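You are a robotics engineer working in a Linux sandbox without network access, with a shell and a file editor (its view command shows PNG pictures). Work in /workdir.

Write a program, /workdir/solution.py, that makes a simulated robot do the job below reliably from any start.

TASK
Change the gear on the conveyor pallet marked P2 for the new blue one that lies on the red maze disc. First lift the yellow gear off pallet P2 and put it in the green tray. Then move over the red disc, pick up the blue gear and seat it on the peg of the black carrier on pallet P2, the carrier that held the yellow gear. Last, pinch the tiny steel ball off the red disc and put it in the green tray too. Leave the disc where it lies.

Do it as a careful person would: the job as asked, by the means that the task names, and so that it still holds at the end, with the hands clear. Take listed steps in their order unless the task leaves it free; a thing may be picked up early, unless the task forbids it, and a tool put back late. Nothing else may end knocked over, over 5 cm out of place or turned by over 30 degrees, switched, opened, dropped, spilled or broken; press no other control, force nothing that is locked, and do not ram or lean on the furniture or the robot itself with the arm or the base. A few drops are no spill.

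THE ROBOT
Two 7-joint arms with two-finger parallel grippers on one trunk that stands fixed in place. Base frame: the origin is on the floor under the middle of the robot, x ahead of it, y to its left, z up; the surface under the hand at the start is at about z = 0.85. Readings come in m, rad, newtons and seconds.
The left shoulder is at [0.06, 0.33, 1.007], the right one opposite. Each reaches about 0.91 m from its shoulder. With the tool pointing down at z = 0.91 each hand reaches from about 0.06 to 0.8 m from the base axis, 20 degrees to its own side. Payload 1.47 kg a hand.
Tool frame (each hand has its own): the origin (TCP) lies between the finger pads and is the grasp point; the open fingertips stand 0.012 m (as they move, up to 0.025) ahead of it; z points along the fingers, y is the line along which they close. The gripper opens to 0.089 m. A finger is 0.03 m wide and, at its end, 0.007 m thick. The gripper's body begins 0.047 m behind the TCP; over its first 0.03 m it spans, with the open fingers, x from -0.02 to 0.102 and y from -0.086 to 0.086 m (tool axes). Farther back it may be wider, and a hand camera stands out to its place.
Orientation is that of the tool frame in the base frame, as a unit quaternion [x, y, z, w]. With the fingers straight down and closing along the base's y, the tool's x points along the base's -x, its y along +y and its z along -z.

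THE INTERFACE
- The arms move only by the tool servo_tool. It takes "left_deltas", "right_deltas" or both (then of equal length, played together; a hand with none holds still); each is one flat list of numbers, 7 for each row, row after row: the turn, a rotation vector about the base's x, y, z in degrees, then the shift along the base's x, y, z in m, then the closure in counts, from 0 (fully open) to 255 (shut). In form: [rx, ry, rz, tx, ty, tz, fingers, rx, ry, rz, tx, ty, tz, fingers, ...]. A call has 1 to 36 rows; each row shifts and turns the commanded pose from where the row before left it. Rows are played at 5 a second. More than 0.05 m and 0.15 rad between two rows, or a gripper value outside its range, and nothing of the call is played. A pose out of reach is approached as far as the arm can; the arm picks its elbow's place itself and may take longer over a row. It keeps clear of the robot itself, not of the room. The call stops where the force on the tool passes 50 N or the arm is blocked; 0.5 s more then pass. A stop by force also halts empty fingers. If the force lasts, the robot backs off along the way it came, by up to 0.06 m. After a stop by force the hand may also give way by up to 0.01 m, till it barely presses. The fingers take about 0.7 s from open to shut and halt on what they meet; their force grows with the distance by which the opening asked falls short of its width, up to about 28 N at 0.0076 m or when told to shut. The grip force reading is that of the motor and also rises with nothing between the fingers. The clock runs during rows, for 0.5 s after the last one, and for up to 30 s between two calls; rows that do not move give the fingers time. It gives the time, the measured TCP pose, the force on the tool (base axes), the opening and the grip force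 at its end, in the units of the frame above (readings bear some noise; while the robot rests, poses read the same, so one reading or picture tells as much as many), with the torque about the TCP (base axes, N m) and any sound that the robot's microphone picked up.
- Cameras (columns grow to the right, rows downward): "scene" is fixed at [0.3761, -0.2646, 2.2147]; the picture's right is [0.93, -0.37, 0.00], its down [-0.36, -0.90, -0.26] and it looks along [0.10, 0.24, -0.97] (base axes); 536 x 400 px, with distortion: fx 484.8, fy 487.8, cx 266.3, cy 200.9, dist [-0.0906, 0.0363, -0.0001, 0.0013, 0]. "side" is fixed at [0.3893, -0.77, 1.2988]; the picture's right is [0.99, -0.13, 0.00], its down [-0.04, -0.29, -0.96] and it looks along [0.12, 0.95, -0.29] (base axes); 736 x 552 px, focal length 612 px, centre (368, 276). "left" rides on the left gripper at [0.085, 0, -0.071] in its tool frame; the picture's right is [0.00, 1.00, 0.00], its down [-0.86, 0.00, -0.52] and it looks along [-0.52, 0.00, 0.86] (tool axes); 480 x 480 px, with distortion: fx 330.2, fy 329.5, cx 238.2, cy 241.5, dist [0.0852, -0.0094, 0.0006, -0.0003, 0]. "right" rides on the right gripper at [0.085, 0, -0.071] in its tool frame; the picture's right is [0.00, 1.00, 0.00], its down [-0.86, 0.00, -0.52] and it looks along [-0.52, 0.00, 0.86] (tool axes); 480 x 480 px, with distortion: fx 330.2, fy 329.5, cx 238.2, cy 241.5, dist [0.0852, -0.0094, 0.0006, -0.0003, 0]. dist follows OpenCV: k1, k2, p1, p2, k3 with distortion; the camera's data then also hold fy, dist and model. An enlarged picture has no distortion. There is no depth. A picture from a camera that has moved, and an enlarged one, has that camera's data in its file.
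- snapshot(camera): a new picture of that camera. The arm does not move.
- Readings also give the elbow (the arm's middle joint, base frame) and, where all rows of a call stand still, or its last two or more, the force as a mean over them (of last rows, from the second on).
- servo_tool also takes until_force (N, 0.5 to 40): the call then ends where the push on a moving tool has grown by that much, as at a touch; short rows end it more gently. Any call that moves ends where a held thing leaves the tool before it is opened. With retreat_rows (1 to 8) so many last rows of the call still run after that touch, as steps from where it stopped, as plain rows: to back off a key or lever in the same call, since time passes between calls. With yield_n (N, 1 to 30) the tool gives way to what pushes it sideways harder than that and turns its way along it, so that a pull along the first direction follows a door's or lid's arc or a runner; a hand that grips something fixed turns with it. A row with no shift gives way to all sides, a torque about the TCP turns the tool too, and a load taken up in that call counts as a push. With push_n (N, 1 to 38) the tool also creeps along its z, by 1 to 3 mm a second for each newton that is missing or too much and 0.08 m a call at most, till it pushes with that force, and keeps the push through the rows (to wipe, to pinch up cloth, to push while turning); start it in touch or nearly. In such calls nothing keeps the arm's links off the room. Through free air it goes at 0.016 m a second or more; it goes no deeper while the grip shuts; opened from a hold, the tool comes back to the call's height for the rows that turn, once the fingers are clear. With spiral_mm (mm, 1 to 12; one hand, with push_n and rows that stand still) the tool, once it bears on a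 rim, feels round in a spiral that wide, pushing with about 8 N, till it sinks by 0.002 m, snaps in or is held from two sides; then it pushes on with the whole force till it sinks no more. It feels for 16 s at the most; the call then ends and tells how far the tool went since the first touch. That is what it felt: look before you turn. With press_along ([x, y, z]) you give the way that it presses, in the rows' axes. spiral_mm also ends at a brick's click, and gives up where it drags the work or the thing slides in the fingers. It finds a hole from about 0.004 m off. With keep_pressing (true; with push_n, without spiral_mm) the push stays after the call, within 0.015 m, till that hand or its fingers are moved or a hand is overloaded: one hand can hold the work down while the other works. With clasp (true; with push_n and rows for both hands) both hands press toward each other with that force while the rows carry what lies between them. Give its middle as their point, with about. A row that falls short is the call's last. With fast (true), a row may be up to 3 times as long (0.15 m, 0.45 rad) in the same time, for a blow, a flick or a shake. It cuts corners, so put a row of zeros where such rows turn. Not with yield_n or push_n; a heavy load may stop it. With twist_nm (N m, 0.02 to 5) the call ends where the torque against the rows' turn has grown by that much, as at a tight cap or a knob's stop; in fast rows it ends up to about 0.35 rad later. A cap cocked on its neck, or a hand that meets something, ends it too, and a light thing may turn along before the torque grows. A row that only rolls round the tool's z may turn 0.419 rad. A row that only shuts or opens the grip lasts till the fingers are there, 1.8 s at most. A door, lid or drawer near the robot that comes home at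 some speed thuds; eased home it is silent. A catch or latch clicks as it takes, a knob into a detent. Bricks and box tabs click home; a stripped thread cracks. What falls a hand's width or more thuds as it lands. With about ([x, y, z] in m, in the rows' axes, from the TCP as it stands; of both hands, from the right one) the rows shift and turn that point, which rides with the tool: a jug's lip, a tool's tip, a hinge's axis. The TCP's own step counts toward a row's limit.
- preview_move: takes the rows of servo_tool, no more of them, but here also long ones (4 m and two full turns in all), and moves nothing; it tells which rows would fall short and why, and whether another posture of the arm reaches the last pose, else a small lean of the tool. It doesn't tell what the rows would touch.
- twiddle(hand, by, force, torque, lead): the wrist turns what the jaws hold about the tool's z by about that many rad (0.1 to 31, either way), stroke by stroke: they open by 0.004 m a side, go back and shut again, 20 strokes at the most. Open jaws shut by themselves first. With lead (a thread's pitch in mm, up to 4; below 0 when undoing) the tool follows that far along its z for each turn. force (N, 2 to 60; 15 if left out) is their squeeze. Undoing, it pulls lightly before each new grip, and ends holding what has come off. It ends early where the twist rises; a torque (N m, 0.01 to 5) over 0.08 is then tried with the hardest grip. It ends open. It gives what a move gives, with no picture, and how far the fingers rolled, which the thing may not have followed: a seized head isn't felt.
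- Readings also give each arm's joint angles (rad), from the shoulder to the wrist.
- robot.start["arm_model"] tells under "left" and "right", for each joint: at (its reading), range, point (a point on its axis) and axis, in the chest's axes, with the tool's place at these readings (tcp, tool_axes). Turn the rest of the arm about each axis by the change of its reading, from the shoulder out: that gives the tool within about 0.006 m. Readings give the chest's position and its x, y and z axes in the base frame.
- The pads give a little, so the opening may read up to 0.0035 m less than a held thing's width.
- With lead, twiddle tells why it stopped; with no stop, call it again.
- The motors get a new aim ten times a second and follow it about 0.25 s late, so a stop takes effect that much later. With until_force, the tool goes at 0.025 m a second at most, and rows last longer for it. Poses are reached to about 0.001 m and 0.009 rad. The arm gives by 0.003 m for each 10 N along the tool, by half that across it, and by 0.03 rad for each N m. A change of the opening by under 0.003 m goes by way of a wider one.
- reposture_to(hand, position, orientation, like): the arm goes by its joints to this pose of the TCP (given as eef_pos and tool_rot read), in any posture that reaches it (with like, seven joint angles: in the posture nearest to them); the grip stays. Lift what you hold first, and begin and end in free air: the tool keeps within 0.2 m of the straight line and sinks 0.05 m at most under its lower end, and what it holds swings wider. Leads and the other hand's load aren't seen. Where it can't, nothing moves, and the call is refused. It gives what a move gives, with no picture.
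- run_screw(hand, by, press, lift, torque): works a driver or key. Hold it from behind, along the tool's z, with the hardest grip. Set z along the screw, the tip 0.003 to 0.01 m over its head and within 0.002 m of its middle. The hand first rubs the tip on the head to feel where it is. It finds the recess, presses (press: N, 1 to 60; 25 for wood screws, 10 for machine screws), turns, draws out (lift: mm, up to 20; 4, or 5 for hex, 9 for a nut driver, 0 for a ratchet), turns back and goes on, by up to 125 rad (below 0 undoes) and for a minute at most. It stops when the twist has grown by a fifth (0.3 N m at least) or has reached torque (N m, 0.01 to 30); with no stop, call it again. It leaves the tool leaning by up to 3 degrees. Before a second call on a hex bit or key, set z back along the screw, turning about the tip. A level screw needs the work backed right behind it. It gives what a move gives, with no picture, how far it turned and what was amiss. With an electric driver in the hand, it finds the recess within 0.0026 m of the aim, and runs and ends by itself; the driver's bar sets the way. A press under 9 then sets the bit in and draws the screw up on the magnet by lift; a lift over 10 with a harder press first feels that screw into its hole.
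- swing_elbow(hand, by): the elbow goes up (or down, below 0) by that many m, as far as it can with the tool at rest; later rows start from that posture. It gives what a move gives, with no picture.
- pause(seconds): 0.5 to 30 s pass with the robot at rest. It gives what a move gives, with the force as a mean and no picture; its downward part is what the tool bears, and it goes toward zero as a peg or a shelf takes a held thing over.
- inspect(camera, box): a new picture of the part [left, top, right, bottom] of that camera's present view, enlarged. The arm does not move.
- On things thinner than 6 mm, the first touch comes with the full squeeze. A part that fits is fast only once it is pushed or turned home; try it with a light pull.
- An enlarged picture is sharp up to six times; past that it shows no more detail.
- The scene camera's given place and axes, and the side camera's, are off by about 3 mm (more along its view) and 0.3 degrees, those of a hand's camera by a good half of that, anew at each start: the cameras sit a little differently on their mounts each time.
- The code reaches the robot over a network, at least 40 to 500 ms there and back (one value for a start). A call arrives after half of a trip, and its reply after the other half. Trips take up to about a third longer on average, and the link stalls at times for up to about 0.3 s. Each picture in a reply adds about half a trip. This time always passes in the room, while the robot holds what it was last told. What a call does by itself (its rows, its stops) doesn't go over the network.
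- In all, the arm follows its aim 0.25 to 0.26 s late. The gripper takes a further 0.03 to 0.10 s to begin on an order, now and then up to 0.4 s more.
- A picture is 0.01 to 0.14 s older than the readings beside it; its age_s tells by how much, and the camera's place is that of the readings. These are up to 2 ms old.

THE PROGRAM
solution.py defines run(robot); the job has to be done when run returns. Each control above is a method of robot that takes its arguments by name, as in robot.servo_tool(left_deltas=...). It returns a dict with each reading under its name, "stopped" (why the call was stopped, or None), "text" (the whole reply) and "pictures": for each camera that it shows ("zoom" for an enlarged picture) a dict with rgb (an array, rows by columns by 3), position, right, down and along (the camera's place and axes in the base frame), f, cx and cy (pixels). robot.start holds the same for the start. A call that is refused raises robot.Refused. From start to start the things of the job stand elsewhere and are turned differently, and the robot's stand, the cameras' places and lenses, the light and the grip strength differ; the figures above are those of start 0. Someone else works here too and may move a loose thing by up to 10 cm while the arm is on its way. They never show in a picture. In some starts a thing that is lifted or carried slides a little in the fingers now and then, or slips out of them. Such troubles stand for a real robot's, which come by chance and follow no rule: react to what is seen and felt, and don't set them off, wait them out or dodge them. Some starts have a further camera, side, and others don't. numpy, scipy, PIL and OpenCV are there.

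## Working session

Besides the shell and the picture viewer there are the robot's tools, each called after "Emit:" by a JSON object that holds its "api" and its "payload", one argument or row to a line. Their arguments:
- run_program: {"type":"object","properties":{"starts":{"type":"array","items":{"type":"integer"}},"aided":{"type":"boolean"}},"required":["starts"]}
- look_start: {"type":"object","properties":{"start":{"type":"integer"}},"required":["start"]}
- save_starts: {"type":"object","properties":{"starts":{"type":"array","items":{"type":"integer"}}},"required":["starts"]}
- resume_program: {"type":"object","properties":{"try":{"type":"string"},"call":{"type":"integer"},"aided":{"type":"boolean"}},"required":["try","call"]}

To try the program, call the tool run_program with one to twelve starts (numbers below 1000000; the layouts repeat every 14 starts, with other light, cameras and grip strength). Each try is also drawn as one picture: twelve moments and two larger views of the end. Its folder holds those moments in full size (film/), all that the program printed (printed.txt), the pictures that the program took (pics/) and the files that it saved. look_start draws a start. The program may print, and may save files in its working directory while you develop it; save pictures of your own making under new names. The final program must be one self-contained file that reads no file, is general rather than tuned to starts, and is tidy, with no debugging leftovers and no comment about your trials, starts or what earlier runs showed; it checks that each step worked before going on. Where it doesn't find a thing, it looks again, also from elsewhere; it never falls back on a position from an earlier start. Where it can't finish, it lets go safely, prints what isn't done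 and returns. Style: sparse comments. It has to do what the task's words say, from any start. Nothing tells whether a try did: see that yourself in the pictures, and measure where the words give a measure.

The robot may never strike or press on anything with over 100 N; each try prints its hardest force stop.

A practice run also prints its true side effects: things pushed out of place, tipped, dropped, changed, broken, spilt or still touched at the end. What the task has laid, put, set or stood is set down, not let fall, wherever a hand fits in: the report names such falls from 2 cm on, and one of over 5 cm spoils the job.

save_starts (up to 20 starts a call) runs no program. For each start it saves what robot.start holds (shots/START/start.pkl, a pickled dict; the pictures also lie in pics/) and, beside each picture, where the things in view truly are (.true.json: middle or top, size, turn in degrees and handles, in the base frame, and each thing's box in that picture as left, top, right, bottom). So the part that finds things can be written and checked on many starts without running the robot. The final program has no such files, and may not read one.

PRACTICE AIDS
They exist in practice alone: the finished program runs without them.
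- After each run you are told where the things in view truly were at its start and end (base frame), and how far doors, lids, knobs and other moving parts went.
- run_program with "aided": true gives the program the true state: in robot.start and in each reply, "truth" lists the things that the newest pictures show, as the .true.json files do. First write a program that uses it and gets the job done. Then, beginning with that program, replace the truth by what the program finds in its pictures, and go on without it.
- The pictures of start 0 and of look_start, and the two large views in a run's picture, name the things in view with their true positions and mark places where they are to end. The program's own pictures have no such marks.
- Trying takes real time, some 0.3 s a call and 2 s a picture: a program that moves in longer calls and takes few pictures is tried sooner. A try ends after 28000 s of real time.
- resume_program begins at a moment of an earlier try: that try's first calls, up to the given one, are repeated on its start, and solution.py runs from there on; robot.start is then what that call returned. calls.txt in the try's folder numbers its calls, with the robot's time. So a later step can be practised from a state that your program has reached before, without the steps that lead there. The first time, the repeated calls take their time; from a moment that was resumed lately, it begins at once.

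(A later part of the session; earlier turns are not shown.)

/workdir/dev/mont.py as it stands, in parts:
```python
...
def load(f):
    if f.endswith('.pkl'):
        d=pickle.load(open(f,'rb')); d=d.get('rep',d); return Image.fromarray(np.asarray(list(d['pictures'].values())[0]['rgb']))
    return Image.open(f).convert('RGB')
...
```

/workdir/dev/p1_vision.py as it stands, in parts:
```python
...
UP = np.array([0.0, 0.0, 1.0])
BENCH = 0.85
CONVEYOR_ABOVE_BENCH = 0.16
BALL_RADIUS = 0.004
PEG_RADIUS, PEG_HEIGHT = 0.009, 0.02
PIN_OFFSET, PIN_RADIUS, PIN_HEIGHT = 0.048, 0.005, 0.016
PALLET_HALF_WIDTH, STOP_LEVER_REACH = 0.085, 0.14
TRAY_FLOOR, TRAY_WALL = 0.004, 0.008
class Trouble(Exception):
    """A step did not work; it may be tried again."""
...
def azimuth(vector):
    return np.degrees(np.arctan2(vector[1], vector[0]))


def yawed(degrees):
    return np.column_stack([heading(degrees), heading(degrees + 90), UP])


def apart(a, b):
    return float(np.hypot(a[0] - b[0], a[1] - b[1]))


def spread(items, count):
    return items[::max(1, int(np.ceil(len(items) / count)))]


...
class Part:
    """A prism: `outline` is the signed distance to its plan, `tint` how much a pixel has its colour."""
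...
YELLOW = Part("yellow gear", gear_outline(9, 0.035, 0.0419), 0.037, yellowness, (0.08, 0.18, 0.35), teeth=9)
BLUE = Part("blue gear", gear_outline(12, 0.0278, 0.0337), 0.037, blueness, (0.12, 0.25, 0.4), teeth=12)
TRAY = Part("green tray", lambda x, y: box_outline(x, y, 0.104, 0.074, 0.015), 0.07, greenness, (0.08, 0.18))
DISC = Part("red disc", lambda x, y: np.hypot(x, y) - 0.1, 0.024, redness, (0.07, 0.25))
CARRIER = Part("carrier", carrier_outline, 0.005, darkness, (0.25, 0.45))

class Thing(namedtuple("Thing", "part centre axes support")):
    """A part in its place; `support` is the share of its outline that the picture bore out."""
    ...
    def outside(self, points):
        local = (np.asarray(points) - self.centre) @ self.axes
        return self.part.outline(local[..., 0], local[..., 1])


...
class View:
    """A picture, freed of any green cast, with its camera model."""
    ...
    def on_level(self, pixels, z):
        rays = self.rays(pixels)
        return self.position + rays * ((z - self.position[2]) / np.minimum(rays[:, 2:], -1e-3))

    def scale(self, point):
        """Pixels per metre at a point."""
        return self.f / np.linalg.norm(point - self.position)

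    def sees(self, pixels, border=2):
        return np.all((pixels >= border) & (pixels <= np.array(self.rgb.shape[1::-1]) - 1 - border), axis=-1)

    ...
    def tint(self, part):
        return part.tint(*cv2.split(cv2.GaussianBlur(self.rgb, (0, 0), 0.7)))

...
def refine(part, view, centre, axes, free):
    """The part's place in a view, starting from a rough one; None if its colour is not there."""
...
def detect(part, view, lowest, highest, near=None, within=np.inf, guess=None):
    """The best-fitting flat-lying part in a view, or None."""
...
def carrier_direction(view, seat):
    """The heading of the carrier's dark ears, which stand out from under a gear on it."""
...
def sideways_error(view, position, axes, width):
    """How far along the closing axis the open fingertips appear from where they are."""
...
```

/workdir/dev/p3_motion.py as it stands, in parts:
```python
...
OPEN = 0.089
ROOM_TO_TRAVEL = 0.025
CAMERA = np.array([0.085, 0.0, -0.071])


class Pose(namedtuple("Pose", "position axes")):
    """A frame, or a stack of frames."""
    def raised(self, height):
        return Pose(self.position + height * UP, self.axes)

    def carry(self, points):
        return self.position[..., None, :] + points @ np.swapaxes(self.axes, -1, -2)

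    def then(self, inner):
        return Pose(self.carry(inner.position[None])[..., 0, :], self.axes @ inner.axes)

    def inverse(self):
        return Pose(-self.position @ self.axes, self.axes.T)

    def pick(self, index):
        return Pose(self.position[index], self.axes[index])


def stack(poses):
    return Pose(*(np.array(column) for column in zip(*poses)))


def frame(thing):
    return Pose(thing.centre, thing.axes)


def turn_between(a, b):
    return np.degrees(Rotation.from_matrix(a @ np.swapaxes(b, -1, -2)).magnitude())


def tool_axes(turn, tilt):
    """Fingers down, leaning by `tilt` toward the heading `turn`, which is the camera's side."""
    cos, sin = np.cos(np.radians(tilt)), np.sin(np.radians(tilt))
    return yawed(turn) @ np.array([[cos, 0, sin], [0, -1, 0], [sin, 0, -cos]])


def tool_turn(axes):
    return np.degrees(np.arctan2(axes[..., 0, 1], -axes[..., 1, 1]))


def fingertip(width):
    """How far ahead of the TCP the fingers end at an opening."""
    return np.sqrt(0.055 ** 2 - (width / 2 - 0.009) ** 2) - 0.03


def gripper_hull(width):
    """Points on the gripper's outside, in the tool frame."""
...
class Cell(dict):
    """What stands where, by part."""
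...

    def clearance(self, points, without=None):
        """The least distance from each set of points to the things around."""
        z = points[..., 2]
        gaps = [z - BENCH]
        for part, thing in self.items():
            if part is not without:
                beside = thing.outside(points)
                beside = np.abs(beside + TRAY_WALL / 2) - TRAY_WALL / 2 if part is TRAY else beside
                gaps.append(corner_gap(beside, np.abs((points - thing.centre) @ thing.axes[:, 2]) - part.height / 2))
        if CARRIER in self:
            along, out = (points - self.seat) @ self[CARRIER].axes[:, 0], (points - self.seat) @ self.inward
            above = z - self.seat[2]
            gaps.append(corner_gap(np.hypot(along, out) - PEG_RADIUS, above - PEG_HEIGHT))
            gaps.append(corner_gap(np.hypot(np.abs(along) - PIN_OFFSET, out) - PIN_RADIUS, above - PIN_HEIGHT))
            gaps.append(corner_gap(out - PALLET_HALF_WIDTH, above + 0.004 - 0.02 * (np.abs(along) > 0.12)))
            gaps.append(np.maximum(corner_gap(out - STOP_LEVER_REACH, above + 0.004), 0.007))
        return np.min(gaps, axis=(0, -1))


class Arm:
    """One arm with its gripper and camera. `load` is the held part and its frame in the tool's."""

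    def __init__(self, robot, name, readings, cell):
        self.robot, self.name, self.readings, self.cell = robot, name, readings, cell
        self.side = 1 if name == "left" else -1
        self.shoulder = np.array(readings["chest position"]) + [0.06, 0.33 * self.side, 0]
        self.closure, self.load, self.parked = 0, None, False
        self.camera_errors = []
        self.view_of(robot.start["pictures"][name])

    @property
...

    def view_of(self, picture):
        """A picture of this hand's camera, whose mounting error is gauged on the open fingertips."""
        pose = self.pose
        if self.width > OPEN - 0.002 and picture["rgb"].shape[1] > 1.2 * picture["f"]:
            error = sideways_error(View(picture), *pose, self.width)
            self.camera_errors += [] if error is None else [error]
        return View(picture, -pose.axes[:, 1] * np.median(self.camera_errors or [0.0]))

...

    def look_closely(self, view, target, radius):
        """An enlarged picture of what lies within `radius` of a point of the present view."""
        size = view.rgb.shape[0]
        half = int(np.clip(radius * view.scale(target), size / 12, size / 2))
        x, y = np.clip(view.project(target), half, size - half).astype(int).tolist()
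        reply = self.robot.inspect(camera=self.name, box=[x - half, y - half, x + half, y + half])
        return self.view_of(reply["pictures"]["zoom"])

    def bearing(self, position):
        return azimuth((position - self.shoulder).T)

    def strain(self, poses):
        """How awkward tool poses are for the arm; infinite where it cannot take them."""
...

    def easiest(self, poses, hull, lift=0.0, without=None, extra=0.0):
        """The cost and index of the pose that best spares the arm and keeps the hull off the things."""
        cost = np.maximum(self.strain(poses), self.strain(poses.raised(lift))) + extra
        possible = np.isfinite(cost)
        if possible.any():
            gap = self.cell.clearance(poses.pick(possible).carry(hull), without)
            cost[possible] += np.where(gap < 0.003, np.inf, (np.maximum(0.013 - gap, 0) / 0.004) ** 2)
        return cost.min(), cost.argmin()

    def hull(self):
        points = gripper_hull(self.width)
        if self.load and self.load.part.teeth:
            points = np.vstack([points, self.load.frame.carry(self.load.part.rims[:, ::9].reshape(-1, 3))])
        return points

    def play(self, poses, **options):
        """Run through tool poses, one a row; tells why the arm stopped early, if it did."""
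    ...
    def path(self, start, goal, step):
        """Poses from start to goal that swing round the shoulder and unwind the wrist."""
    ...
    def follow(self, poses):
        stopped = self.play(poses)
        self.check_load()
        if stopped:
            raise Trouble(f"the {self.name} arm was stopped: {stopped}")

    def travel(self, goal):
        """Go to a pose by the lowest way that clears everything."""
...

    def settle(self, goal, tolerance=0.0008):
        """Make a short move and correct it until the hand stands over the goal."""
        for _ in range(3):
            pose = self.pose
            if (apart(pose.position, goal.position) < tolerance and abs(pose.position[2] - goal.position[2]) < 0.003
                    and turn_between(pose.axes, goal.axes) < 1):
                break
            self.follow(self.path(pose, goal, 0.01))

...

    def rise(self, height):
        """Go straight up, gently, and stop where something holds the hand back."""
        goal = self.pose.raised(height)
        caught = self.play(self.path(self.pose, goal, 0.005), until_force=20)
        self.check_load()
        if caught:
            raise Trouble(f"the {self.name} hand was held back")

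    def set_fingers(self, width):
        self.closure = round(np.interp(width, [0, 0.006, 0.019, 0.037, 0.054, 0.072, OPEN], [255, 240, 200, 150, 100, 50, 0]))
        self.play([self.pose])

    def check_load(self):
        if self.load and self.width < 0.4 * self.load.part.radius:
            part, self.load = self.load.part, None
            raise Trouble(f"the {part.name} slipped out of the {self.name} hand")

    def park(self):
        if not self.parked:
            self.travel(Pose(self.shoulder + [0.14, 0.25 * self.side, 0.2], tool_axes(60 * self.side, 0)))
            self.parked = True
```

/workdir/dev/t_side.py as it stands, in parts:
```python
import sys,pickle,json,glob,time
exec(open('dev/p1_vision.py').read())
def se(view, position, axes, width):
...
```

```bash
cd /workdir && python3 - <<'E'
s=open('dev/p3_motion.py').read()
s=s.replace('''        return Pose(self.carry(inner.position[None])[..., 0, :], self.axes @ inner.axes)
''','''        return Pose(self.position + (self.axes @ inner.position[..., None])[..., 0], self.axes @ inner.axes)
''')
s=s.replace('''        return Pose(self.position + height * UP, self.axes)
''','''        return Pose(self.position + np.multiply.outer(height, UP), self.axes)
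''')
s=s.replace('''        self.view_of(robot.start["pictures"][name])
''','''        self.gauge_camera(robot.start["pictures"][name])
''')
a=s.index('    def view_of(self'); b=s.index('    def look_closely')
s=s[:a]+'''    def gauge_camera(self, picture):
        """Measure on the open fingertips how far the camera sits off to one side."""
        error = sideways_error(View(picture), *self.pose, self.width) if self.width > OPEN - 0.002 else None
        if error is not None:
            self.camera_errors.append(error)

    def view_of(self, picture):
        return View(picture, -self.pose.axes[:, 1] * np.median(self.camera_errors or [0.0]))

    def look(self):
        picture = self.robot.snapshot(camera=self.name)["pictures"][self.name]
        self.gauge_camera(picture)
        return self.view_of(picture)

'''+s[b:]
a=s.index('    def easiest(self'); b=s.index('    def hull(self')
s=s[:a]+'''    def rate(self, poses, hull, without=None, lift=True):
        """The cost of each pose: strain, also where the hand lifts off it, and nearness of the hull to things."""
        cost = self.strain(poses)
        if lift:
            height = np.clip(BENCH + CONVEYOR_ABOVE_BENCH - poses.position[:, 2], HOVER, 0.1)
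            cost = np.maximum(cost, self.strain(poses.raised(height)))
        possible = np.isfinite(cost)
        if possible.any():
            gap = self.cell.clearance(poses.pick(possible).carry(hull), without)
            cost[possible] += np.where(gap < 0.003, np.inf, (np.maximum(0.013 - gap, 0) / 0.004) ** 2)
        return cost

    def choose(self, poses, hull, without=None, like=None):
        """The best of some poses; `like` is one to keep to unless another is clearly better."""
        cost = self.rate(poses, hull, without)
        if like is not None:
            cost += np.minimum(turn_between(poses.axes, like.axes) / 8, 3)
            cost += np.minimum(np.linalg.norm(poses.position - like.position, axis=1) / 0.008, 3)
        if not np.isfinite(cost.min()):
            raise Trouble(f"the {self.name} hand has no way in")
        return poses.pick(cost.argmin())

'''+s[b:]
s=s.replace('''ROOM_TO_TRAVEL = 0.025
''','''ROOM_TO_TRAVEL = 0.025
HOVER = 0.055
''')
a=s.index('    def settle(self'); b=s.index('    def rise(self')
s=s[:a]+'''    def settle(self, goal, tolerance):
        """Correct a small error until the hand stands over the goal."""
        for _ in range(3):
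            if apart(self.pose.position, goal.position) > tolerance:
                self.follow(self.path(self.pose, goal, 0.01))

    def lower(self, goal, force, step=0.004):
        """Go down toward a pose until something is touched; tells whether that happened."""
        touched = self.play(self.path(self.pose, goal, step), until_force=force)
        self.check_load()
        return bool(touched)

    def line_up(self, goal, tolerance=0.0012):
        """Come down to a pose in two stages, so that the second makes up for the first one's drift."""
        for stage in (goal.raised(0.012), goal):
            if self.pose.position[2] > stage.position[2] + 0.003 and self.lower(stage, 6):
                raise Trouble(f"something is in the way of the {self.name} hand")
        self.settle(goal, tolerance)

'''+s[b:]
s=s.replace('''            points = np.vstack([points, self.load.frame.carry(self.load.part.rims[:, ::9].reshape(-1, 3))])''',
'''            points = np.vstack([points, self.load.hold.inverse().carry(self.load.part.rims[:, ::9].reshape(-1, 3))])''')
s=s.replace('''`load` is the held part and its frame in the tool's."""''','''`load` is the held part, with the tool's pose in its frame."""''')
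open('dev/p3_motion.py','w').write(s)
E
cat > dev/p4_job.py <<'E'


# ---------------------------------------------------------------- the job

TILTS = (0, 12, 22, 30, 38, 48)
ATTEMPTS = 8
Load = namedtuple("Load", "part hold")


def gear_holds(part, tilt):
    """Tool poses in a gear's frame in which the pads bear squarely on its teeth."""
    lowest = fingertip(2 * part.radius) * np.cos(np.radians(tilt)) + 0.015 * np.sin(np.radians(tilt))
    pitch = 360 / part.teeth
    turns = np.arange(0, 360, pitch / 2) if part.teeth % 2 else np.arange(pitch / 2, 360, pitch)
    return stack([Pose(UP * (0.01 + lowest - part.height / 2), tool_axes(turn + 90, tilt)) for turn in turns])


def placings(hold, spots):
    """Tool poses that have a held thing flat at one of the spots, turned any way."""
    return stack([Pose(spot, yawed(turn)) for spot in spots for turn in range(0, 360, 10)]).then(hold)


def gear_opening(part):
    return min(OPEN, 2 * part.radius + 0.016)


class Job:
    def __init__(self, robot):
        self.robot, self.cell = robot, Cell()
        readings = dict(robot.start)
        self.arms = [Arm(robot, name, readings, self.cell) for name in ("left", "right")]
        self.placed = set()

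    def call_on(self, arm):
        for other in self.arms:
            if other is not arm:
                other.park()
        return arm

    # ---- finding

    def overview(self, parts):
        """Rough places from the fixed cameras, with the arms out of the way."""
        self.call_on(None)
        for camera in ("scene", "side"):
            if parts and camera in self.robot.start["pictures"]:
                view = View(self.robot.snapshot(camera=camera)["pictures"][camera])
                parts = [part for part in parts if not self.see_roughly(part, view)]

    def see_roughly(self, part, view):
        levels = {TRAY: [BENCH], DISC: [BENCH], BLUE: [BENCH + DISC.height], YELLOW: [BENCH + CONVEYOR_ABOVE_BENCH]}[part]
        if part.teeth and CARRIER in self.cell:
            levels = [BENCH + 0.01, self.cell.seat[2]]
        found = []
        for level in levels:
            z = level + part.height / 2
            thing = detect(part, view, z, z, *WORKSPACE)
            if thing and (len(levels) == 1 or self.cell.on_conveyor(thing.centre) == (level == levels[1])):
                found.append(thing)
        if found:
            self.cell[part] = max(found, key=lambda thing: thing.support)
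        return bool(found)

    def viewpoint(self, arms, target, distance, like=None):
        """An arm and a pose from which its camera sees a target clear of the fingers and what they hold."""
        options = []
        for arm in arms:
            off_axis = np.radians(12 if arm.load else 27)
            aim = CAMERA + distance * np.array([-np.sin(off_axis), 0, np.cos(off_axis)])
            turns, tilts = np.mgrid[-90:91:15, 4:45:8].reshape(2, -1)
            axes = np.array([tool_axes(arm.bearing(target) + turn, tilt) for turn, tilt in zip(turns, tilts)])
            poses = Pose(target - axes @ aim, axes)
            cost = arm.rate(poses, arm.hull(), lift=False) + ((tilts - np.degrees(off_axis)) / 15) ** 2 + 2 * arm.parked
            cost += 0 if like is None else turn_between(axes, like.axes) / 15
            options.append((cost.min(), arm, poses.pick(cost.argmin())))
        cost, arm, pose = min(options, key=lambda option: option[0])
        if not np.isfinite(cost):
            raise Trouble("no hand can get a view of the place")
        return arm, pose

    def look_at(self, target, distance, arms=None, like=None):
        arm, pose = self.viewpoint(arms or self.arms, target, distance, like)
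        self.call_on(arm).travel(pose)
        return arm, arm.look()

    def see(self, part, view):
        """Update a part's place from a hand's picture; tells whether it is there."""
        known = self.cell[part]
        if part.teeth:
            thing = see_gear(view, known)
        elif part is DISC:
            thing = see_disc(view, known)
        else:
            thing = detect(part, view, known.centre[2], known.centre[2], known.centre, 0.25, known)
        if thing is None or thing.support < (0.5 if part.teeth else 0.2):
            return False
        self.cell[part] = thing
        return True

    def find(self, part):
        """Look at a part from close by, searching for it if it is not where it was."""
        distance = 0.14 + 1.9 * part.radius
        for search in (lambda: None, lambda: self.overview([part]), lambda: self.sweep(part)):
            search()
            if part in self.cell:
                arm, view = self.look_at(self.cell[part].centre, distance)
                if self.see(part, view):
                    return view
                del self.cell[part]
        raise Trouble(f"the {part.name} is not to be seen")

    def sweep(self, part):
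        """Search the bench and the conveyor's near side with the hands' cameras."""
        for x, y in ((0.55, -0.1), (0.5, 0.2), (0.45, 0.45), (0.35, 0.05), (0.4, -0.35)):
            if self.see_roughly(part, self.look_at(np.array([x, y, BENCH + 0.08]), 0.42)[1]):
                return

    def survey(self):
        self.overview([YELLOW, BLUE, TRAY, DISC])
        view = self.find(YELLOW)
        seat = self.cell[YELLOW].centre - UP * YELLOW.height / 2
        self.cell[CARRIER] = Thing(CARRIER, seat - UP * CARRIER.height / 2, yawed(carrier_direction(view, seat)), 0)
        for part in (TRAY, DISC, BLUE):
            if part not in self.cell:
                self.find(part)

    # ---- planning

    def tray_spots(self):
        tray = self.cell[TRAY]
        z = TRAY_FLOOR + (YELLOW.height - TRAY.height) / 2
        return frame(tray).carry(np.array([[x, y, z] for x in np.linspace(-0.036, 0.036, 5) for y in (-0.01, 0, 0.01)]))

    def seat_spots(self):
        return [self.cell.seat + UP * BLUE.height / 2]

    def bench_spots(self, part):
        """Free places on the bench, in line with the disc."""
        middle = self.cell[DISC].centre * [1, 1, 0] + UP * (BENCH + part.height / 2)
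        spots = [middle + along * self.cell[CARRIER].axes[:, 0] + out * self.cell.inward
                 for along in np.arange(-0.3, 0.31, 0.04) for out in (0.0, -0.04)]
        return [spot for spot in spots if all(thing.outside(spot) > part.radius + 0.015
                                              for other, thing in self.cell.items() if other is not part)]

    def plan(self, part, spots):
        """The arm and tilt with which to take a gear, and a spot on the bench if it has to change hands or grip."""
        hull = gripper_hull(gear_opening(part))
        ways = [(arm, tilt) for arm in self.arms for tilt in TILTS]
        holds = {tilt: gear_holds(part, tilt) for tilt in TILTS}

        def taking(gear):
            return np.array([arm.rate(gear.then(holds[tilt]), hull, part).min() + ((tilt - 22) / 25) ** 2 for arm, tilt in ways])

        def leaving(places):
            return np.array([arm.rate(placings(holds[tilt].pick(0), places), hull, part).min() for arm, tilt in ways])

        first, last = taking(frame(self.cell[part])), leaving(spots)
        options = [(first + last, 0.0, None)]
        if (first + last).min() > 8:
            options += [(first + leaving([spot]), 4 + (taking(Pose(spot, yawed(0))) + last).min(), spot)
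                        for spot in self.bench_spots(part)]
        costs, rest, spot = min(options, key=lambda option: option[0].min() + option[1])
        if not np.isfinite(costs.min() + rest):
            raise Trouble(f"no hand can bring the {part.name} to its place")
        return *ways[costs.argmin()], spot

    # ---- handling the gears

    def home_in(self, arm, aim, height):
        """Hover over the pose that `aim` gives, until a picture from there bears it out."""
        goal = aim(None, None)
        for _ in range(5):
            arm.travel(goal.raised(height))
            goal, before = aim(arm.look(), goal), goal
            if np.linalg.norm(goal.position - before.position) < 0.008 and turn_between(goal.axes, before.axes) < 6:
                return goal
        raise Trouble("the goal does not stay put")

    def take_gear(self, arm, part, tilt):
        holds, hull = gear_holds(part, tilt), gripper_hull(gear_opening(part))

        def aim(view, like):
            if view and not self.see(part, view):
                raise Trouble(f"the {part.name} is no longer under the hand")
            return arm.choose(frame(self.cell[part]).then(holds), hull, part, like)

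        self.call_on(arm).set_fingers(OPEN)
        grasp = self.home_in(arm, aim, HOVER)
        arm.set_fingers(gear_opening(part))
        arm.line_up(grasp.raised(part.height - 0.003))
        if arm.lower(grasp, 6) and arm.pose.position[2] > grasp.position[2] + 0.005:
            raise Trouble(f"a finger came down on the {part.name}")
        arm.set_fingers(0)
        if abs(arm.width - 1.9 * part.radius) > 0.008:
            raise Trouble(f"the fingers missed the {part.name}")
        self.placed.discard(part)
        arm.load = Load(part, frame(self.cell.pop(part)).inverse().then(arm.pose))
        arm.rise(PEG_HEIGHT + 0.01)

    def see_load(self, arm, view):
        """Measure how the gear lies in the fingers; it may have slid."""
        part, hold = arm.load
        gear = see_held_gear(view, Thing(part, *arm.pose.then(hold.inverse()), 0))
        if gear:
            arm.load = Load(part, frame(gear).inverse().then(arm.pose))

    def bring_gear(self, arm, spots, landmark, distance, height):
        """Hover over one of the spots with the held gear, having looked at the thing they belong to."""
        part = arm.load.part
        hull = gripper_hull(gear_opening(part))

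        def aim(view, like):
            if view:
                self.see_load(arm, view)
                if landmark is TRAY and not self.see(TRAY, view):
                    self.find_with(arm, TRAY)
            return arm.choose(placings(arm.load.hold, spots()), hull, like=like)

        if landmark:
            self.find_with(arm, landmark, distance, aim(None, None))
        return self.home_in(arm, aim, height)

    def find_with(self, arm, part, distance=0.36, like=None):
        """Look for the tray or the carrier past what the hand holds."""
        for farther in (0, 0.05, 0.12):
            view = self.look_at(self.cell[part].centre, distance + farther, [arm], like)[1]
            if arm.load.part.teeth:
                self.see_load(arm, view)
            if self.see(part, view):
                return
        raise Trouble(f"the {part.name} is not to be seen")

    def let_go(self, arm, opening):
        """Open the fingers round a thing that stands, and leave it."""
        part, hold = arm.load
        self.cell[part], arm.load = Thing(part, *arm.pose.then(hold.inverse()), 0), None
        arm.set_fingers(opening)
        arm.rise(part.height)

    def set_gear_down(self, arm, spots, landmark=None):
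        goal = self.bring_gear(arm, spots, landmark, 0.33, 0.095 if landmark else 0.04)
        arm.line_up(goal.raised(0.012), 0.003)
        if not arm.lower(goal.raised(-0.015), 4, 0.003) or arm.pose.position[2] > goal.position[2] + 0.01:
            raise Trouble(f"the {arm.load.part.name} did not come down where it should")
        self.let_go(arm, gear_opening(arm.load.part))

    def seat_gear(self, arm):
        for _ in range(3):
            goal = self.bring_gear(arm, self.seat_spots, CARRIER, 0.21, PEG_HEIGHT + ROOM_TO_TRAVEL + 0.003)
            arm.line_up(goal.raised(PEG_HEIGHT + 0.005), 0.0009)
            if arm.lower(goal.raised(-0.01), 6, 0.003) and arm.pose.position[2] < goal.position[2] + 0.007:
                return self.let_go(arm, gear_opening(BLUE))
            arm.rise(0.02)
        raise Trouble("the blue gear does not go onto the peg")

    def move_gear(self, part, spots, put):
        while True:
            arm, tilt, rest = self.plan(part, spots())
            self.take_gear(arm, part, tilt)
            if rest is None:
                put(arm)
                self.placed.add(part)
                return
            self.set_gear_down(arm, lambda: [rest])
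            self.find(part)

    # ---- the steps

    def in_tray(self, thing):
        tray = self.cell[TRAY]
        return tray.outside(thing.centre) < -TRAY_WALL and thing.centre[2] < tray.top - 0.02

    def clear_yellow(self):
        if YELLOW not in self.placed:
            self.move_gear(YELLOW, self.tray_spots, lambda arm: self.set_gear_down(arm, self.tray_spots, TRAY))
        self.see(TRAY, self.find(YELLOW))
        if not self.in_tray(self.cell[YELLOW]):
            self.placed.discard(YELLOW)
            raise Trouble("the yellow gear is not in the tray")

    def fit_blue(self):
        if BLUE not in self.placed:
            self.see(DISC, self.find(BLUE))
            self.move_gear(BLUE, self.seat_spots, self.seat_gear)
        self.find(BLUE)
        gear, seat = self.cell[BLUE], self.cell.seat
        if apart(gear.centre, seat) > 0.008 or abs(gear.foot - seat[2]) > 0.008 or gear.lean > 6:
            self.placed.discard(BLUE)
            raise Trouble("the blue gear does not sit on the peg")
#BALL
    def free_hands(self):
        for arm in self.arms:
            if arm.load:
                self.set_gear_down(arm, lambda: self.bench_spots(arm.load.part))
            arm.set_fingers(OPEN)

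    def do(self, step):
        for _ in range(ATTEMPTS):
            try:
                step()
                return True
            except (Trouble, self.robot.Refused) as trouble:
                print(f"Trying again: {trouble}")
                return False
        return False


def run(robot):
    job = Job(robot)
    steps = [("find the gears, the tray and the disc", job.survey), ("put the yellow gear in the tray", job.clear_yellow),
             ("seat the blue gear on the peg", job.fit_blue), ("put the steel ball in the tray", job.clear_ball)]
    for index, (_, step) in enumerate(steps):
        if not job.do(step):
            print("Not done:", "; ".join(name for name, _ in steps[index:]))
            break
    job.do(lambda: job.call_on(None))
E
cat > dev/p2_more.py <<'E'


def see_gear(view, known):
    """A gear at rest near where it was known to be."""
    return detect(known.part, view, BENCH + 0.015, BENCH + 0.22, known.centre, 0.25, known)


def see_held_gear(view, known):
    gear = refine(known.part, view, known.centre, known.axes, range(6))
    return gear if gear and gear.support > 0.45 else None


def see_disc(view, known):
    """The disc, from the rim round its red patches."""
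    level = known.top
    gap = max(3, int(0.012 * view.scale(known.centre)))
    mask = cv2.morphologyEx((view.tint(DISC) > 0.12).astype(np.uint8), cv2.MORPH_CLOSE, np.ones((gap, gap), np.uint8))
    contours = cv2.findContours(mask, cv2.RETR_EXTERNAL, cv2.CHAIN_APPROX_NONE)[0]
    if not contours:
        return None
    contour = max(contours, key=cv2.contourArea)[:, 0].astype(float)
    contour = contour[view.sees(contour)]
    if len(contour) < 60:
        return None
    rim = view.on_level(spread(contour, 200), level)[:, :2]
    fitted = least_squares(lambda c: np.linalg.norm(rim - c, axis=1) - DISC.radius + 0.002, rim.mean(0), loss="cauchy", f_scale=0.003)
    on_rim = rim[np.abs(fitted.fun) < 0.005] - fitted.x
    support = len(set(azimuth(on_rim.T) // 10)) / 36
    return Thing(DISC, np.array([*fitted.x, known.centre[2]]), known.axes, support)
E
python3 - <<'E'
s=open('/workdir/dev/p1_vision.py').read()
s=s.replace('''BALL_RADIUS = 0.004
''','''WORKSPACE = ((0.45, 0.05), 0.6)
BALL_RADIUS = 0.004
''')
s=s.replace('''CARRIER = Part("carrier"''','''BALL = Part("steel ball", lambda x, y: np.hypot(x, y) - BALL_RADIUS, 2 * BALL_RADIUS, None, ())
CARRIER = Part("carrier"''')
open('/workdir/dev/p1_vision.py','w').write(s)
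s=open('/workdir/dev/p3_motion.py').read()
s=s.replace('''    def clearance(self, points''','''    def on_conveyor(self, point):
        return (point - self.seat) @ self.inward < STOP_LEVER_REACH

    def clearance(self, points''')
open('/workdir/dev/p3_motion.py','w').write(s)
E
cat > dev/p5_ball.py <<'E'

    def clear_ball(self):
        self.find(DISC)
        disc = self.cell[DISC]
        top = disc.centre + UP * DISC.height / 2
        arm, _ = self.viewpoint(self.arms, top, 0.24)
        self.call_on(arm).set_fingers(OPEN)
        for k, (turn, tilt) in enumerate(((0, 27), (-70, 8), (70, 8), (0, 4))):
            axes = tool_axes(arm.bearing(top) + turn, tilt)
            off = np.radians(25)
            arm.travel(Pose(top - axes @ (CAMERA + 0.24 * np.array([-np.sin(off), 0, np.cos(off)])), axes))
            self.robot.tag = f"disc{k}"
            view = arm.look()
            self.robot.tag = f"discz{k}"
            arm.look_closely(view, top, 0.105)
        self.cell[BALL] = Thing(BALL, np.array(self.robot.T["steel ball"]["centre"]), yawed(0), 1)
        hold = Pose(UP * (fingertip(PINCH) - BALL_RADIUS), tool_axes(0, 0))
        hull = gripper_hull(PINCH) + [0, 0, -0.012]
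        costs = [arm.rate(placings(hold, [self.cell[BALL].centre]), hull, BALL).min() + arm.rate(placings(hold, self.ball_spots()), hull, BALL).min() for arm in self.arms]
        arm = self.arms[int(np.argmin(costs))]
        print("ball costs", costs)
        goal = arm.choose(placings(hold, [self.cell[BALL].centre]), hull, BALL)
        self.call_on(arm).set_fingers(PINCH)
        for k, h in enumerate((0.06, 0.025)):
            arm.travel(goal.raised(h))
            self.robot.tag = f"hover{k}"
            view = arm.look()
            self.robot.tag = f"hoverz{k}"
            arm.look_closely(view, self.cell[BALL].centre, 0.025)
        arm.line_up(goal.raised(0.012))
        if not arm.lower(goal.raised(-0.01), 3, 0.002):
            raise Trouble("no touch")
        arm.set_fingers(0)
        if not 0.004 < arm.width < 0.011:
            raise Trouble("the fingers missed the ball")
        arm.load = Load(BALL, hold)
        del self.cell[BALL]
        arm.rise(0.015)
        goal = arm.choose(placings(hold, self.ball_spots()), hull)
        arm.travel(goal.raised(0.09))
        self.robot.tag = "tray0"
        view = arm.look()
        print("tray seen", self.see(TRAY, view), self.see(YELLOW, view))
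        goal = arm.choose(placings(hold, self.ball_spots()), hull, like=goal)
        arm.line_up(goal.raised(0.012), 0.003)
        if not arm.lower(goal.raised(-0.012), 3, 0.002):
            raise Trouble("no touch")
        self.let_go(arm, PINCH)
        arm.travel(goal.raised(0.09))
        self.robot.tag = "tray1"
        view = arm.look()
        self.robot.tag = "trayz1"
        arm.look_closely(view, self.cell[BALL].centre, 0.04)

    def ball_spots(self):
        tray, gear = self.cell[TRAY], self.cell[YELLOW]
        z = TRAY_FLOOR + BALL_RADIUS - TRAY.height / 2
        spots = frame(tray).carry(np.array([[x, y, z] for x in np.arange(-0.07, 0.071, 0.01) for y in (-0.02, 0, 0.02)]))
        return [spot for spot in spots if apart(spot, gear.centre) > YELLOW.radius + 0.018]

E
cat > dev/p9_dev.py <<'E'


# ================= development harness
import pickle as _pk, time as _tm, traceback as _tb
_run = run
NAMES = {YELLOW: '9-tooth gear', BLUE: '12-tooth gear', TRAY: 'passed-parts tray', DISC: 'maze disc', CARRIER: 'carrier', BALL: 'steel ball'}
LOG = []
def log(*a):
    LOG.append(' '.join(str(x) for x in a)); open('log.txt', 'w').write('\n'.join(LOG) + '\n')
class Proxy:
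    def __init__(s, r):
        s.r = r; s.start = r.start; s.Refused = r.Refused; s.T = {}; s.tag = ''; s.n = 0; s.last = r.start; s.note(r.start); s.calls = 0
    def note(s, rep):
        for t in rep.get('truth', []) or []:
            old = s.T.get(t['name'])
            if old and 'centre' in t and t['name'] in NAMES.values() and np.linalg.norm(np.subtract(old['centre'], t['centre'])) > 0.004:
                log('      truth', t['name'], t['centre'], 'tilt', t.get('tilt'))
            s.T[t['name']] = t
    def __getattr__(s, name):
        f = getattr(s.r, name)
        def call(**k):
            rep = f(**k); s.calls += 1; s.note(rep)
            if name in ('snapshot', 'inspect'):
                s.n += 1
                _pk.dump({'rep': rep, 'T': dict(s.T), 'last': {a: b for a, b in s.last.items() if a not in ('pictures', 'truth')}}, open(f'p{s.n:02d}{s.tag}.pkl', 'wb'))
                log(f'   #{s.calls} picture {s.n}', name, k['camera'], s.tag); s.tag = ''
            elif 'time_s' in rep:
                h = 'left' if 'left_deltas' in k else 'right'
                d = np.reshape(k.get(h + '_deltas', [0] * 7), (-1, 7))
                err = (np.array(rep[h + '_eef_pos']) - s.last[h + '_eef_pos'] - d[:, 3:6].sum(0)) * 1e3
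                A = Rotation.from_quat(rep[h + '_tool_rot']).as_matrix()
                ex = [f'{a}:{str(b)[:60]}' for a, b in rep.items() if not a.startswith(('left_', 'right_', 'chest', 'time_s', 'text', 'pictures', 'truth', 'right joints allow', 'left joints allow', 'stopped in')) and b]
                log(f'   #{s.calls} t{rep["time_s"]}', h[0], f'{len(d)}r', rep[h + '_eef_pos'], f'az{tool_turn(A):.0f} tilt{np.degrees(np.arccos(min(1,-A[2,2]))):.0f}', 'err', err.round(1).tolist(), 'w', rep[h + '_gripper_width'],
                    'j', np.round(rep[h + '_joint angles'], 1).tolist(), 'F', rep[h + '_force'], {a: b for a, b in k.items() if 'deltas' not in a} or '', *ex)
                s.last = rep
            return rep
        return call
def _err(job, th):
    t = job.robot.T.get(NAMES[th.part])
    if not t: return np.round(th.centre, 4).tolist()
    c = np.array(t.get('centre', t.get('top'))) - (th.part is CARRIER) * UP * .0025
    return f'{np.round(th.centre,3).tolist()} err {np.round((th.centre - c) * 1e3, 1).tolist()}'
def _hook(name, after):
    f = getattr(Job, name)
    def g(self, *a, **k):
        t0 = _tm.process_time(); r = f(self, *a, **k); after(self, r, _tm.process_time() - t0, *a); return r
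    setattr(Job, name, g)
def _seen(job, r, dt, part, view):
    th = job.cell.get(part)
    log(' see', part.name, r, *((_err(job, th), f'yaw {th.yaw:.0f} lean {th.lean:.1f} sup {th.support:.2f}') if r else ()), f'{dt:.1f}s')
_hook('see', _seen); _hook('see_roughly', _seen)
def _load(job, r, dt, arm, view):
    th = Thing(arm.load.part, *arm.pose.then(arm.load.hold.inverse()), 0)
    log(' load', _err(job, th), 'hold', np.round(arm.load.hold.inverse().position * 1e3, 1).tolist(), f'tilt {np.degrees(np.arccos(min(1,-arm.load.hold.axes[2,2]))):.1f}', 'cam', np.round(np.array(arm.camera_errors) * 1e3, 1).tolist())
_hook('see_load', _load)
_hook('plan', lambda job, r, dt, part, spots: (log('PLAN', part.name, r[0].name, r[1], r[2], f'{dt:.1f}s'), print('PLAN', part.name, r[0].name, r[1], r[2])))
_init = Trouble.__init__
def _ti(self, *a): log('TROUBLE', *a); _init(self, *a)
Trouble.__init__ = _ti
def run(robot):
    p = Proxy(robot)
    try: _run(p)
    except Exception: log(_tb.format_exc()); print(_tb.format_exc()[-700:])
    print('end', p.last['time_s'], 'pictures', p.n)
E
cat > dev/build.sh <<'E'
#!/bin/bash
cd /workdir
python3 - "$@" <<'P'
import sys
j=open('dev/p4_job.py').read().replace('#BALL\n',open('dev/p5_ball.py').read())
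s=open('dev/p1_vision.py').read()+open('dev/p2_more.py').read()+open('dev/p3_motion.py').read()+j
open('dev/clean.py','w').write(s)
if 'clean' not in sys.argv: s+=open('dev/p9_dev.py').read()
open('solution.py','w').write(s)
P
python3 -c "exec(open('solution.py').read())" && wc -l dev/clean.py
E
chmod +x dev/build.sh; sed -i 's/^ATTEMPTS = 8/PINCH = 0.022\nATTEMPTS = 8/' dev/p4_job.py; dev/build.sh
cat > dev/t_plan.py <<'E'
import sys,pickle,json,glob,time
exec(open('dev/clean.py').read())
class R: pass
for s in map(int,sys.argv[1:]):
    d=pickle.load(open(f'shots/{s}/start.pkl','rb')); T={}
    for f in glob.glob(f'shots/{s}/pics/*.true.json'):
        for t in json.load(open(f))['things']: T[t['name']]=t
    r=R(); r.start=d; job=Job(r); c=job.cell
    y=np.array(T['9-tooth gear']['centre']); b=np.array(T['12-tooth gear']['centre'])
    c[YELLOW]=Thing(YELLOW,y,yawed(-73),1); c[BLUE]=Thing(BLUE,b,yawed(-90),1); c[DISC]=Thing(DISC,b+[-.02,0,-.03],yawed(0),1)
    c[TRAY]=Thing(TRAY,np.array(T['good tray']['top'][:2]+[.885]),yawed(T['good tray']['yaw']),1); c[CARRIER]=Thing(CARRIER,y-UP*.021,yawed(90),1)
    def show(part,spots):
        t0=time.time(); arm,tilt,rest=job.plan(part,spots); hull=gripper_hull(gear_opening(part)); H=gear_holds(part,tilt)
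        P=frame(c[part]).then(H); g=arm.choose(P,hull,part); Q=placings(H.pick(0),spots if rest is None else [rest]); p=arm.choose(Q,hull,part)
        print(s,part.name,arm.name,tilt,'pick az %.0f cost %.1f gap %.1f'%(tool_turn(g.axes),arm.rate(P,hull,part).min(),1e3*c.clearance(g.carry(hull),part)),'place',p.position.round(3),'az %.0f cost %.1f gap %.1f'%(tool_turn(p.axes),arm.rate(Q,hull,part).min(),1e3*c.clearance(p.carry(hull),part)),'' if rest is None else 'RELAY',f'{time.time()-t0:.1f}s')
        c[part]=Thing(part,*p.then(H.pick(0).inverse()),1)
        return rest
    while show(YELLOW,job.tray_spots()) is not None: pass
    while show(BLUE,job.seat_spots()) is not None: pass
E
python3 dev/t_plan.py 0 1 2 3 4 5 6 7 8 9 10 11 12 13
```

```text
1042 dev/clean.py
0 yellow gear right 22 pick az 37 cost 2.0 gap 10.1 place [0.529 0.206 0.883] az 70 cost 2.7 gap 6.7  1.5s
0 blue gear right 30 pick az 45 cost 0.8 gap 13.8 place [ 0.733 -0.144  1.042] az 35 cost 0.4 gap 13.6  0.0s
1 yellow gear right 22 pick az 37 cost 1.6 gap 10.1 place [0.55  0.161 0.883] az 80 cost 3.0 gap 6.9  0.8s
1 blue gear right 30 pick az 15 cost 0.8 gap 13.8 place [ 0.733 -0.194  1.042] az 35 cost 0.5 gap 13.6  0.1s
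2 yellow gear right 30 pick az 37 cost 0.5 gap 11.7 place [0.491 0.244 0.884] az 60 cost 2.6 gap 6.6  0.7s
2 blue gear right 30 pick az 45 cost 0.8 gap 13.8 place [ 0.733 -0.144  1.042] az 35 cost 0.4 gap 13.6  0.1s
3 yellow gear right 38 pick az 37 cost 1.3 gap 11.6 place [0.53 0.25 0.88] az 50 cost 0.7 gap 11.6 RELAY 1.4s
3 yellow gear left 12 pick az -10 cost 0.1 gap 11.9 place [0.48  0.464 0.881] az 20 cost 0.3 gap 10.7  0.5s
3 blue gear right 38 pick az 75 cost 2.3 gap 13.4 place [ 0.783 -0.094  1.042] az 35 cost 1.1 gap 13.9  0.0s
4 yellow gear right 30 pick az 37 cost 0.5 gap 11.7 place [0.44 0.24 0.88] az 60 cost 0.1 gap 11.7 RELAY 1.6s
4 yellow gear left 12 pick az -20 cost 0.1 gap 11.9 place [0.517 0.441 0.881] az 10 cost 2.3 gap 7.0  0.5s
4 blue gear right 30 pick az 45 cost 0.8 gap 13.8 place [ 0.733 -0.144  1.042] az 35 cost 0.4 gap 13.6  0.0s
5 yellow gear right 22 pick az 37 cost 0.9 gap 10.1 place [0.354 0.19  0.883] az 30 cost 0.9 gap 10.5  1.0s
5 blue gear right 22 pick az 45 cost 0.1 gap 14.1 place [ 0.683 -0.194  1.041] az 45 cost 0.6 gap 14.6  0.1s
6 yellow gear right 30 pick az 37 cost 2.8 gap 11.7 place [0.53 0.12 0.88] az 50 cost 0.3 gap 11.7 RELAY 1.0s
6 yellow gear left 12 pick az -90 cost 0.9 gap 11.9 place [0.529 0.288 0.881] az -0 cost 0.6 gap 9.9  0.6s
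6 blue gear right 30 pick az 45 cost 0.7 gap 13.8 place [ 0.783 -0.144  1.042] az 25 cost 2.6 gap 9.5  0.0s
7 yellow gear right 30 pick az 37 cost 2.8 gap 11.7 place [0.53 0.16 0.88] az 50 cost 0.2 gap 11.7 RELAY 1.3s
7 yellow gear left 12 pick az -10 cost 0.1 gap 11.9 place [0.434 0.344 0.881] az -10 cost 0.6 gap 10.1  0.9s
7 blue gear right 30 pick az 45 cost 0.7 gap 13.8 place [ 0.783 -0.144  1.042] az 25 cost 2.6 gap 9.5  0.0s
8 yellow gear right 0 pick az 57 cost 0.2 gap 12.0 place [0.249 0.232 0.878] az 80 cost 0.0 gap 13.7  0.7s
8 blue gear right 12 pick az 45 cost 0.1 gap 14.3 place [ 0.583 -0.194  1.039] az 45 cost 0.2 gap 14.1  0.1s
9 yellow gear right 0 pick az 57 cost 0.2 gap 12.0 place [0.242 0.245 0.878] az 90 cost 0.0 gap 13.8  0.6s
9 blue gear right 12 pick az 45 cost 0.1 gap 14.3 place [ 0.583 -0.193  1.039] az 45 cost 0.2 gap 14.1  0.1s
10 yellow gear right 30 pick az 37 cost 0.5 gap 11.7 place [0.48 0.2  0.88] az 50 cost 0.2 gap 11.7 RELAY 1.3s
10 yellow gear left 22 pick az -10 cost 0.2 gap 11.8 place [0.514 0.447 0.883] az 50 cost 1.4 gap 9.5  0.5s
10 blue gear right 30 pick az 45 cost 0.8 gap 13.8 place [ 0.733 -0.144  1.042] az 35 cost 0.4 gap 13.6  0.0s
11 yellow gear right 22 pick az 37 cost 2.0 gap 10.1 place [0.489 0.275 0.883] az 60 cost 1.1 gap 10.5  0.5s
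11 blue gear right 30 pick az 45 cost 0.8 gap 13.8 place [ 0.733 -0.144  1.042] az 35 cost 0.4 gap 13.6  0.0s
12 yellow gear right 22 pick az 37 cost 0.8 gap 10.1 place [0.393 0.294 0.883] az 80 cost 1.6 gap 8.3  0.6s
12 blue gear right 22 pick az 45 cost 0.0 gap 14.1 place [ 0.683 -0.144  1.041] az 45 cost 0.4 gap 14.6  0.0s
13 yellow gear right 22 pick az 37 cost 0.8 gap 10.1 place [0.42  0.288 0.883] az 40 cost 2.6 gap 6.9  0.6s
13 blue gear right 22 pick az 45 cost 0.0 gap 14.1 place [ 0.683 -0.144  1.041] az 45 cost 0.4 gap 14.6  0.1s
```

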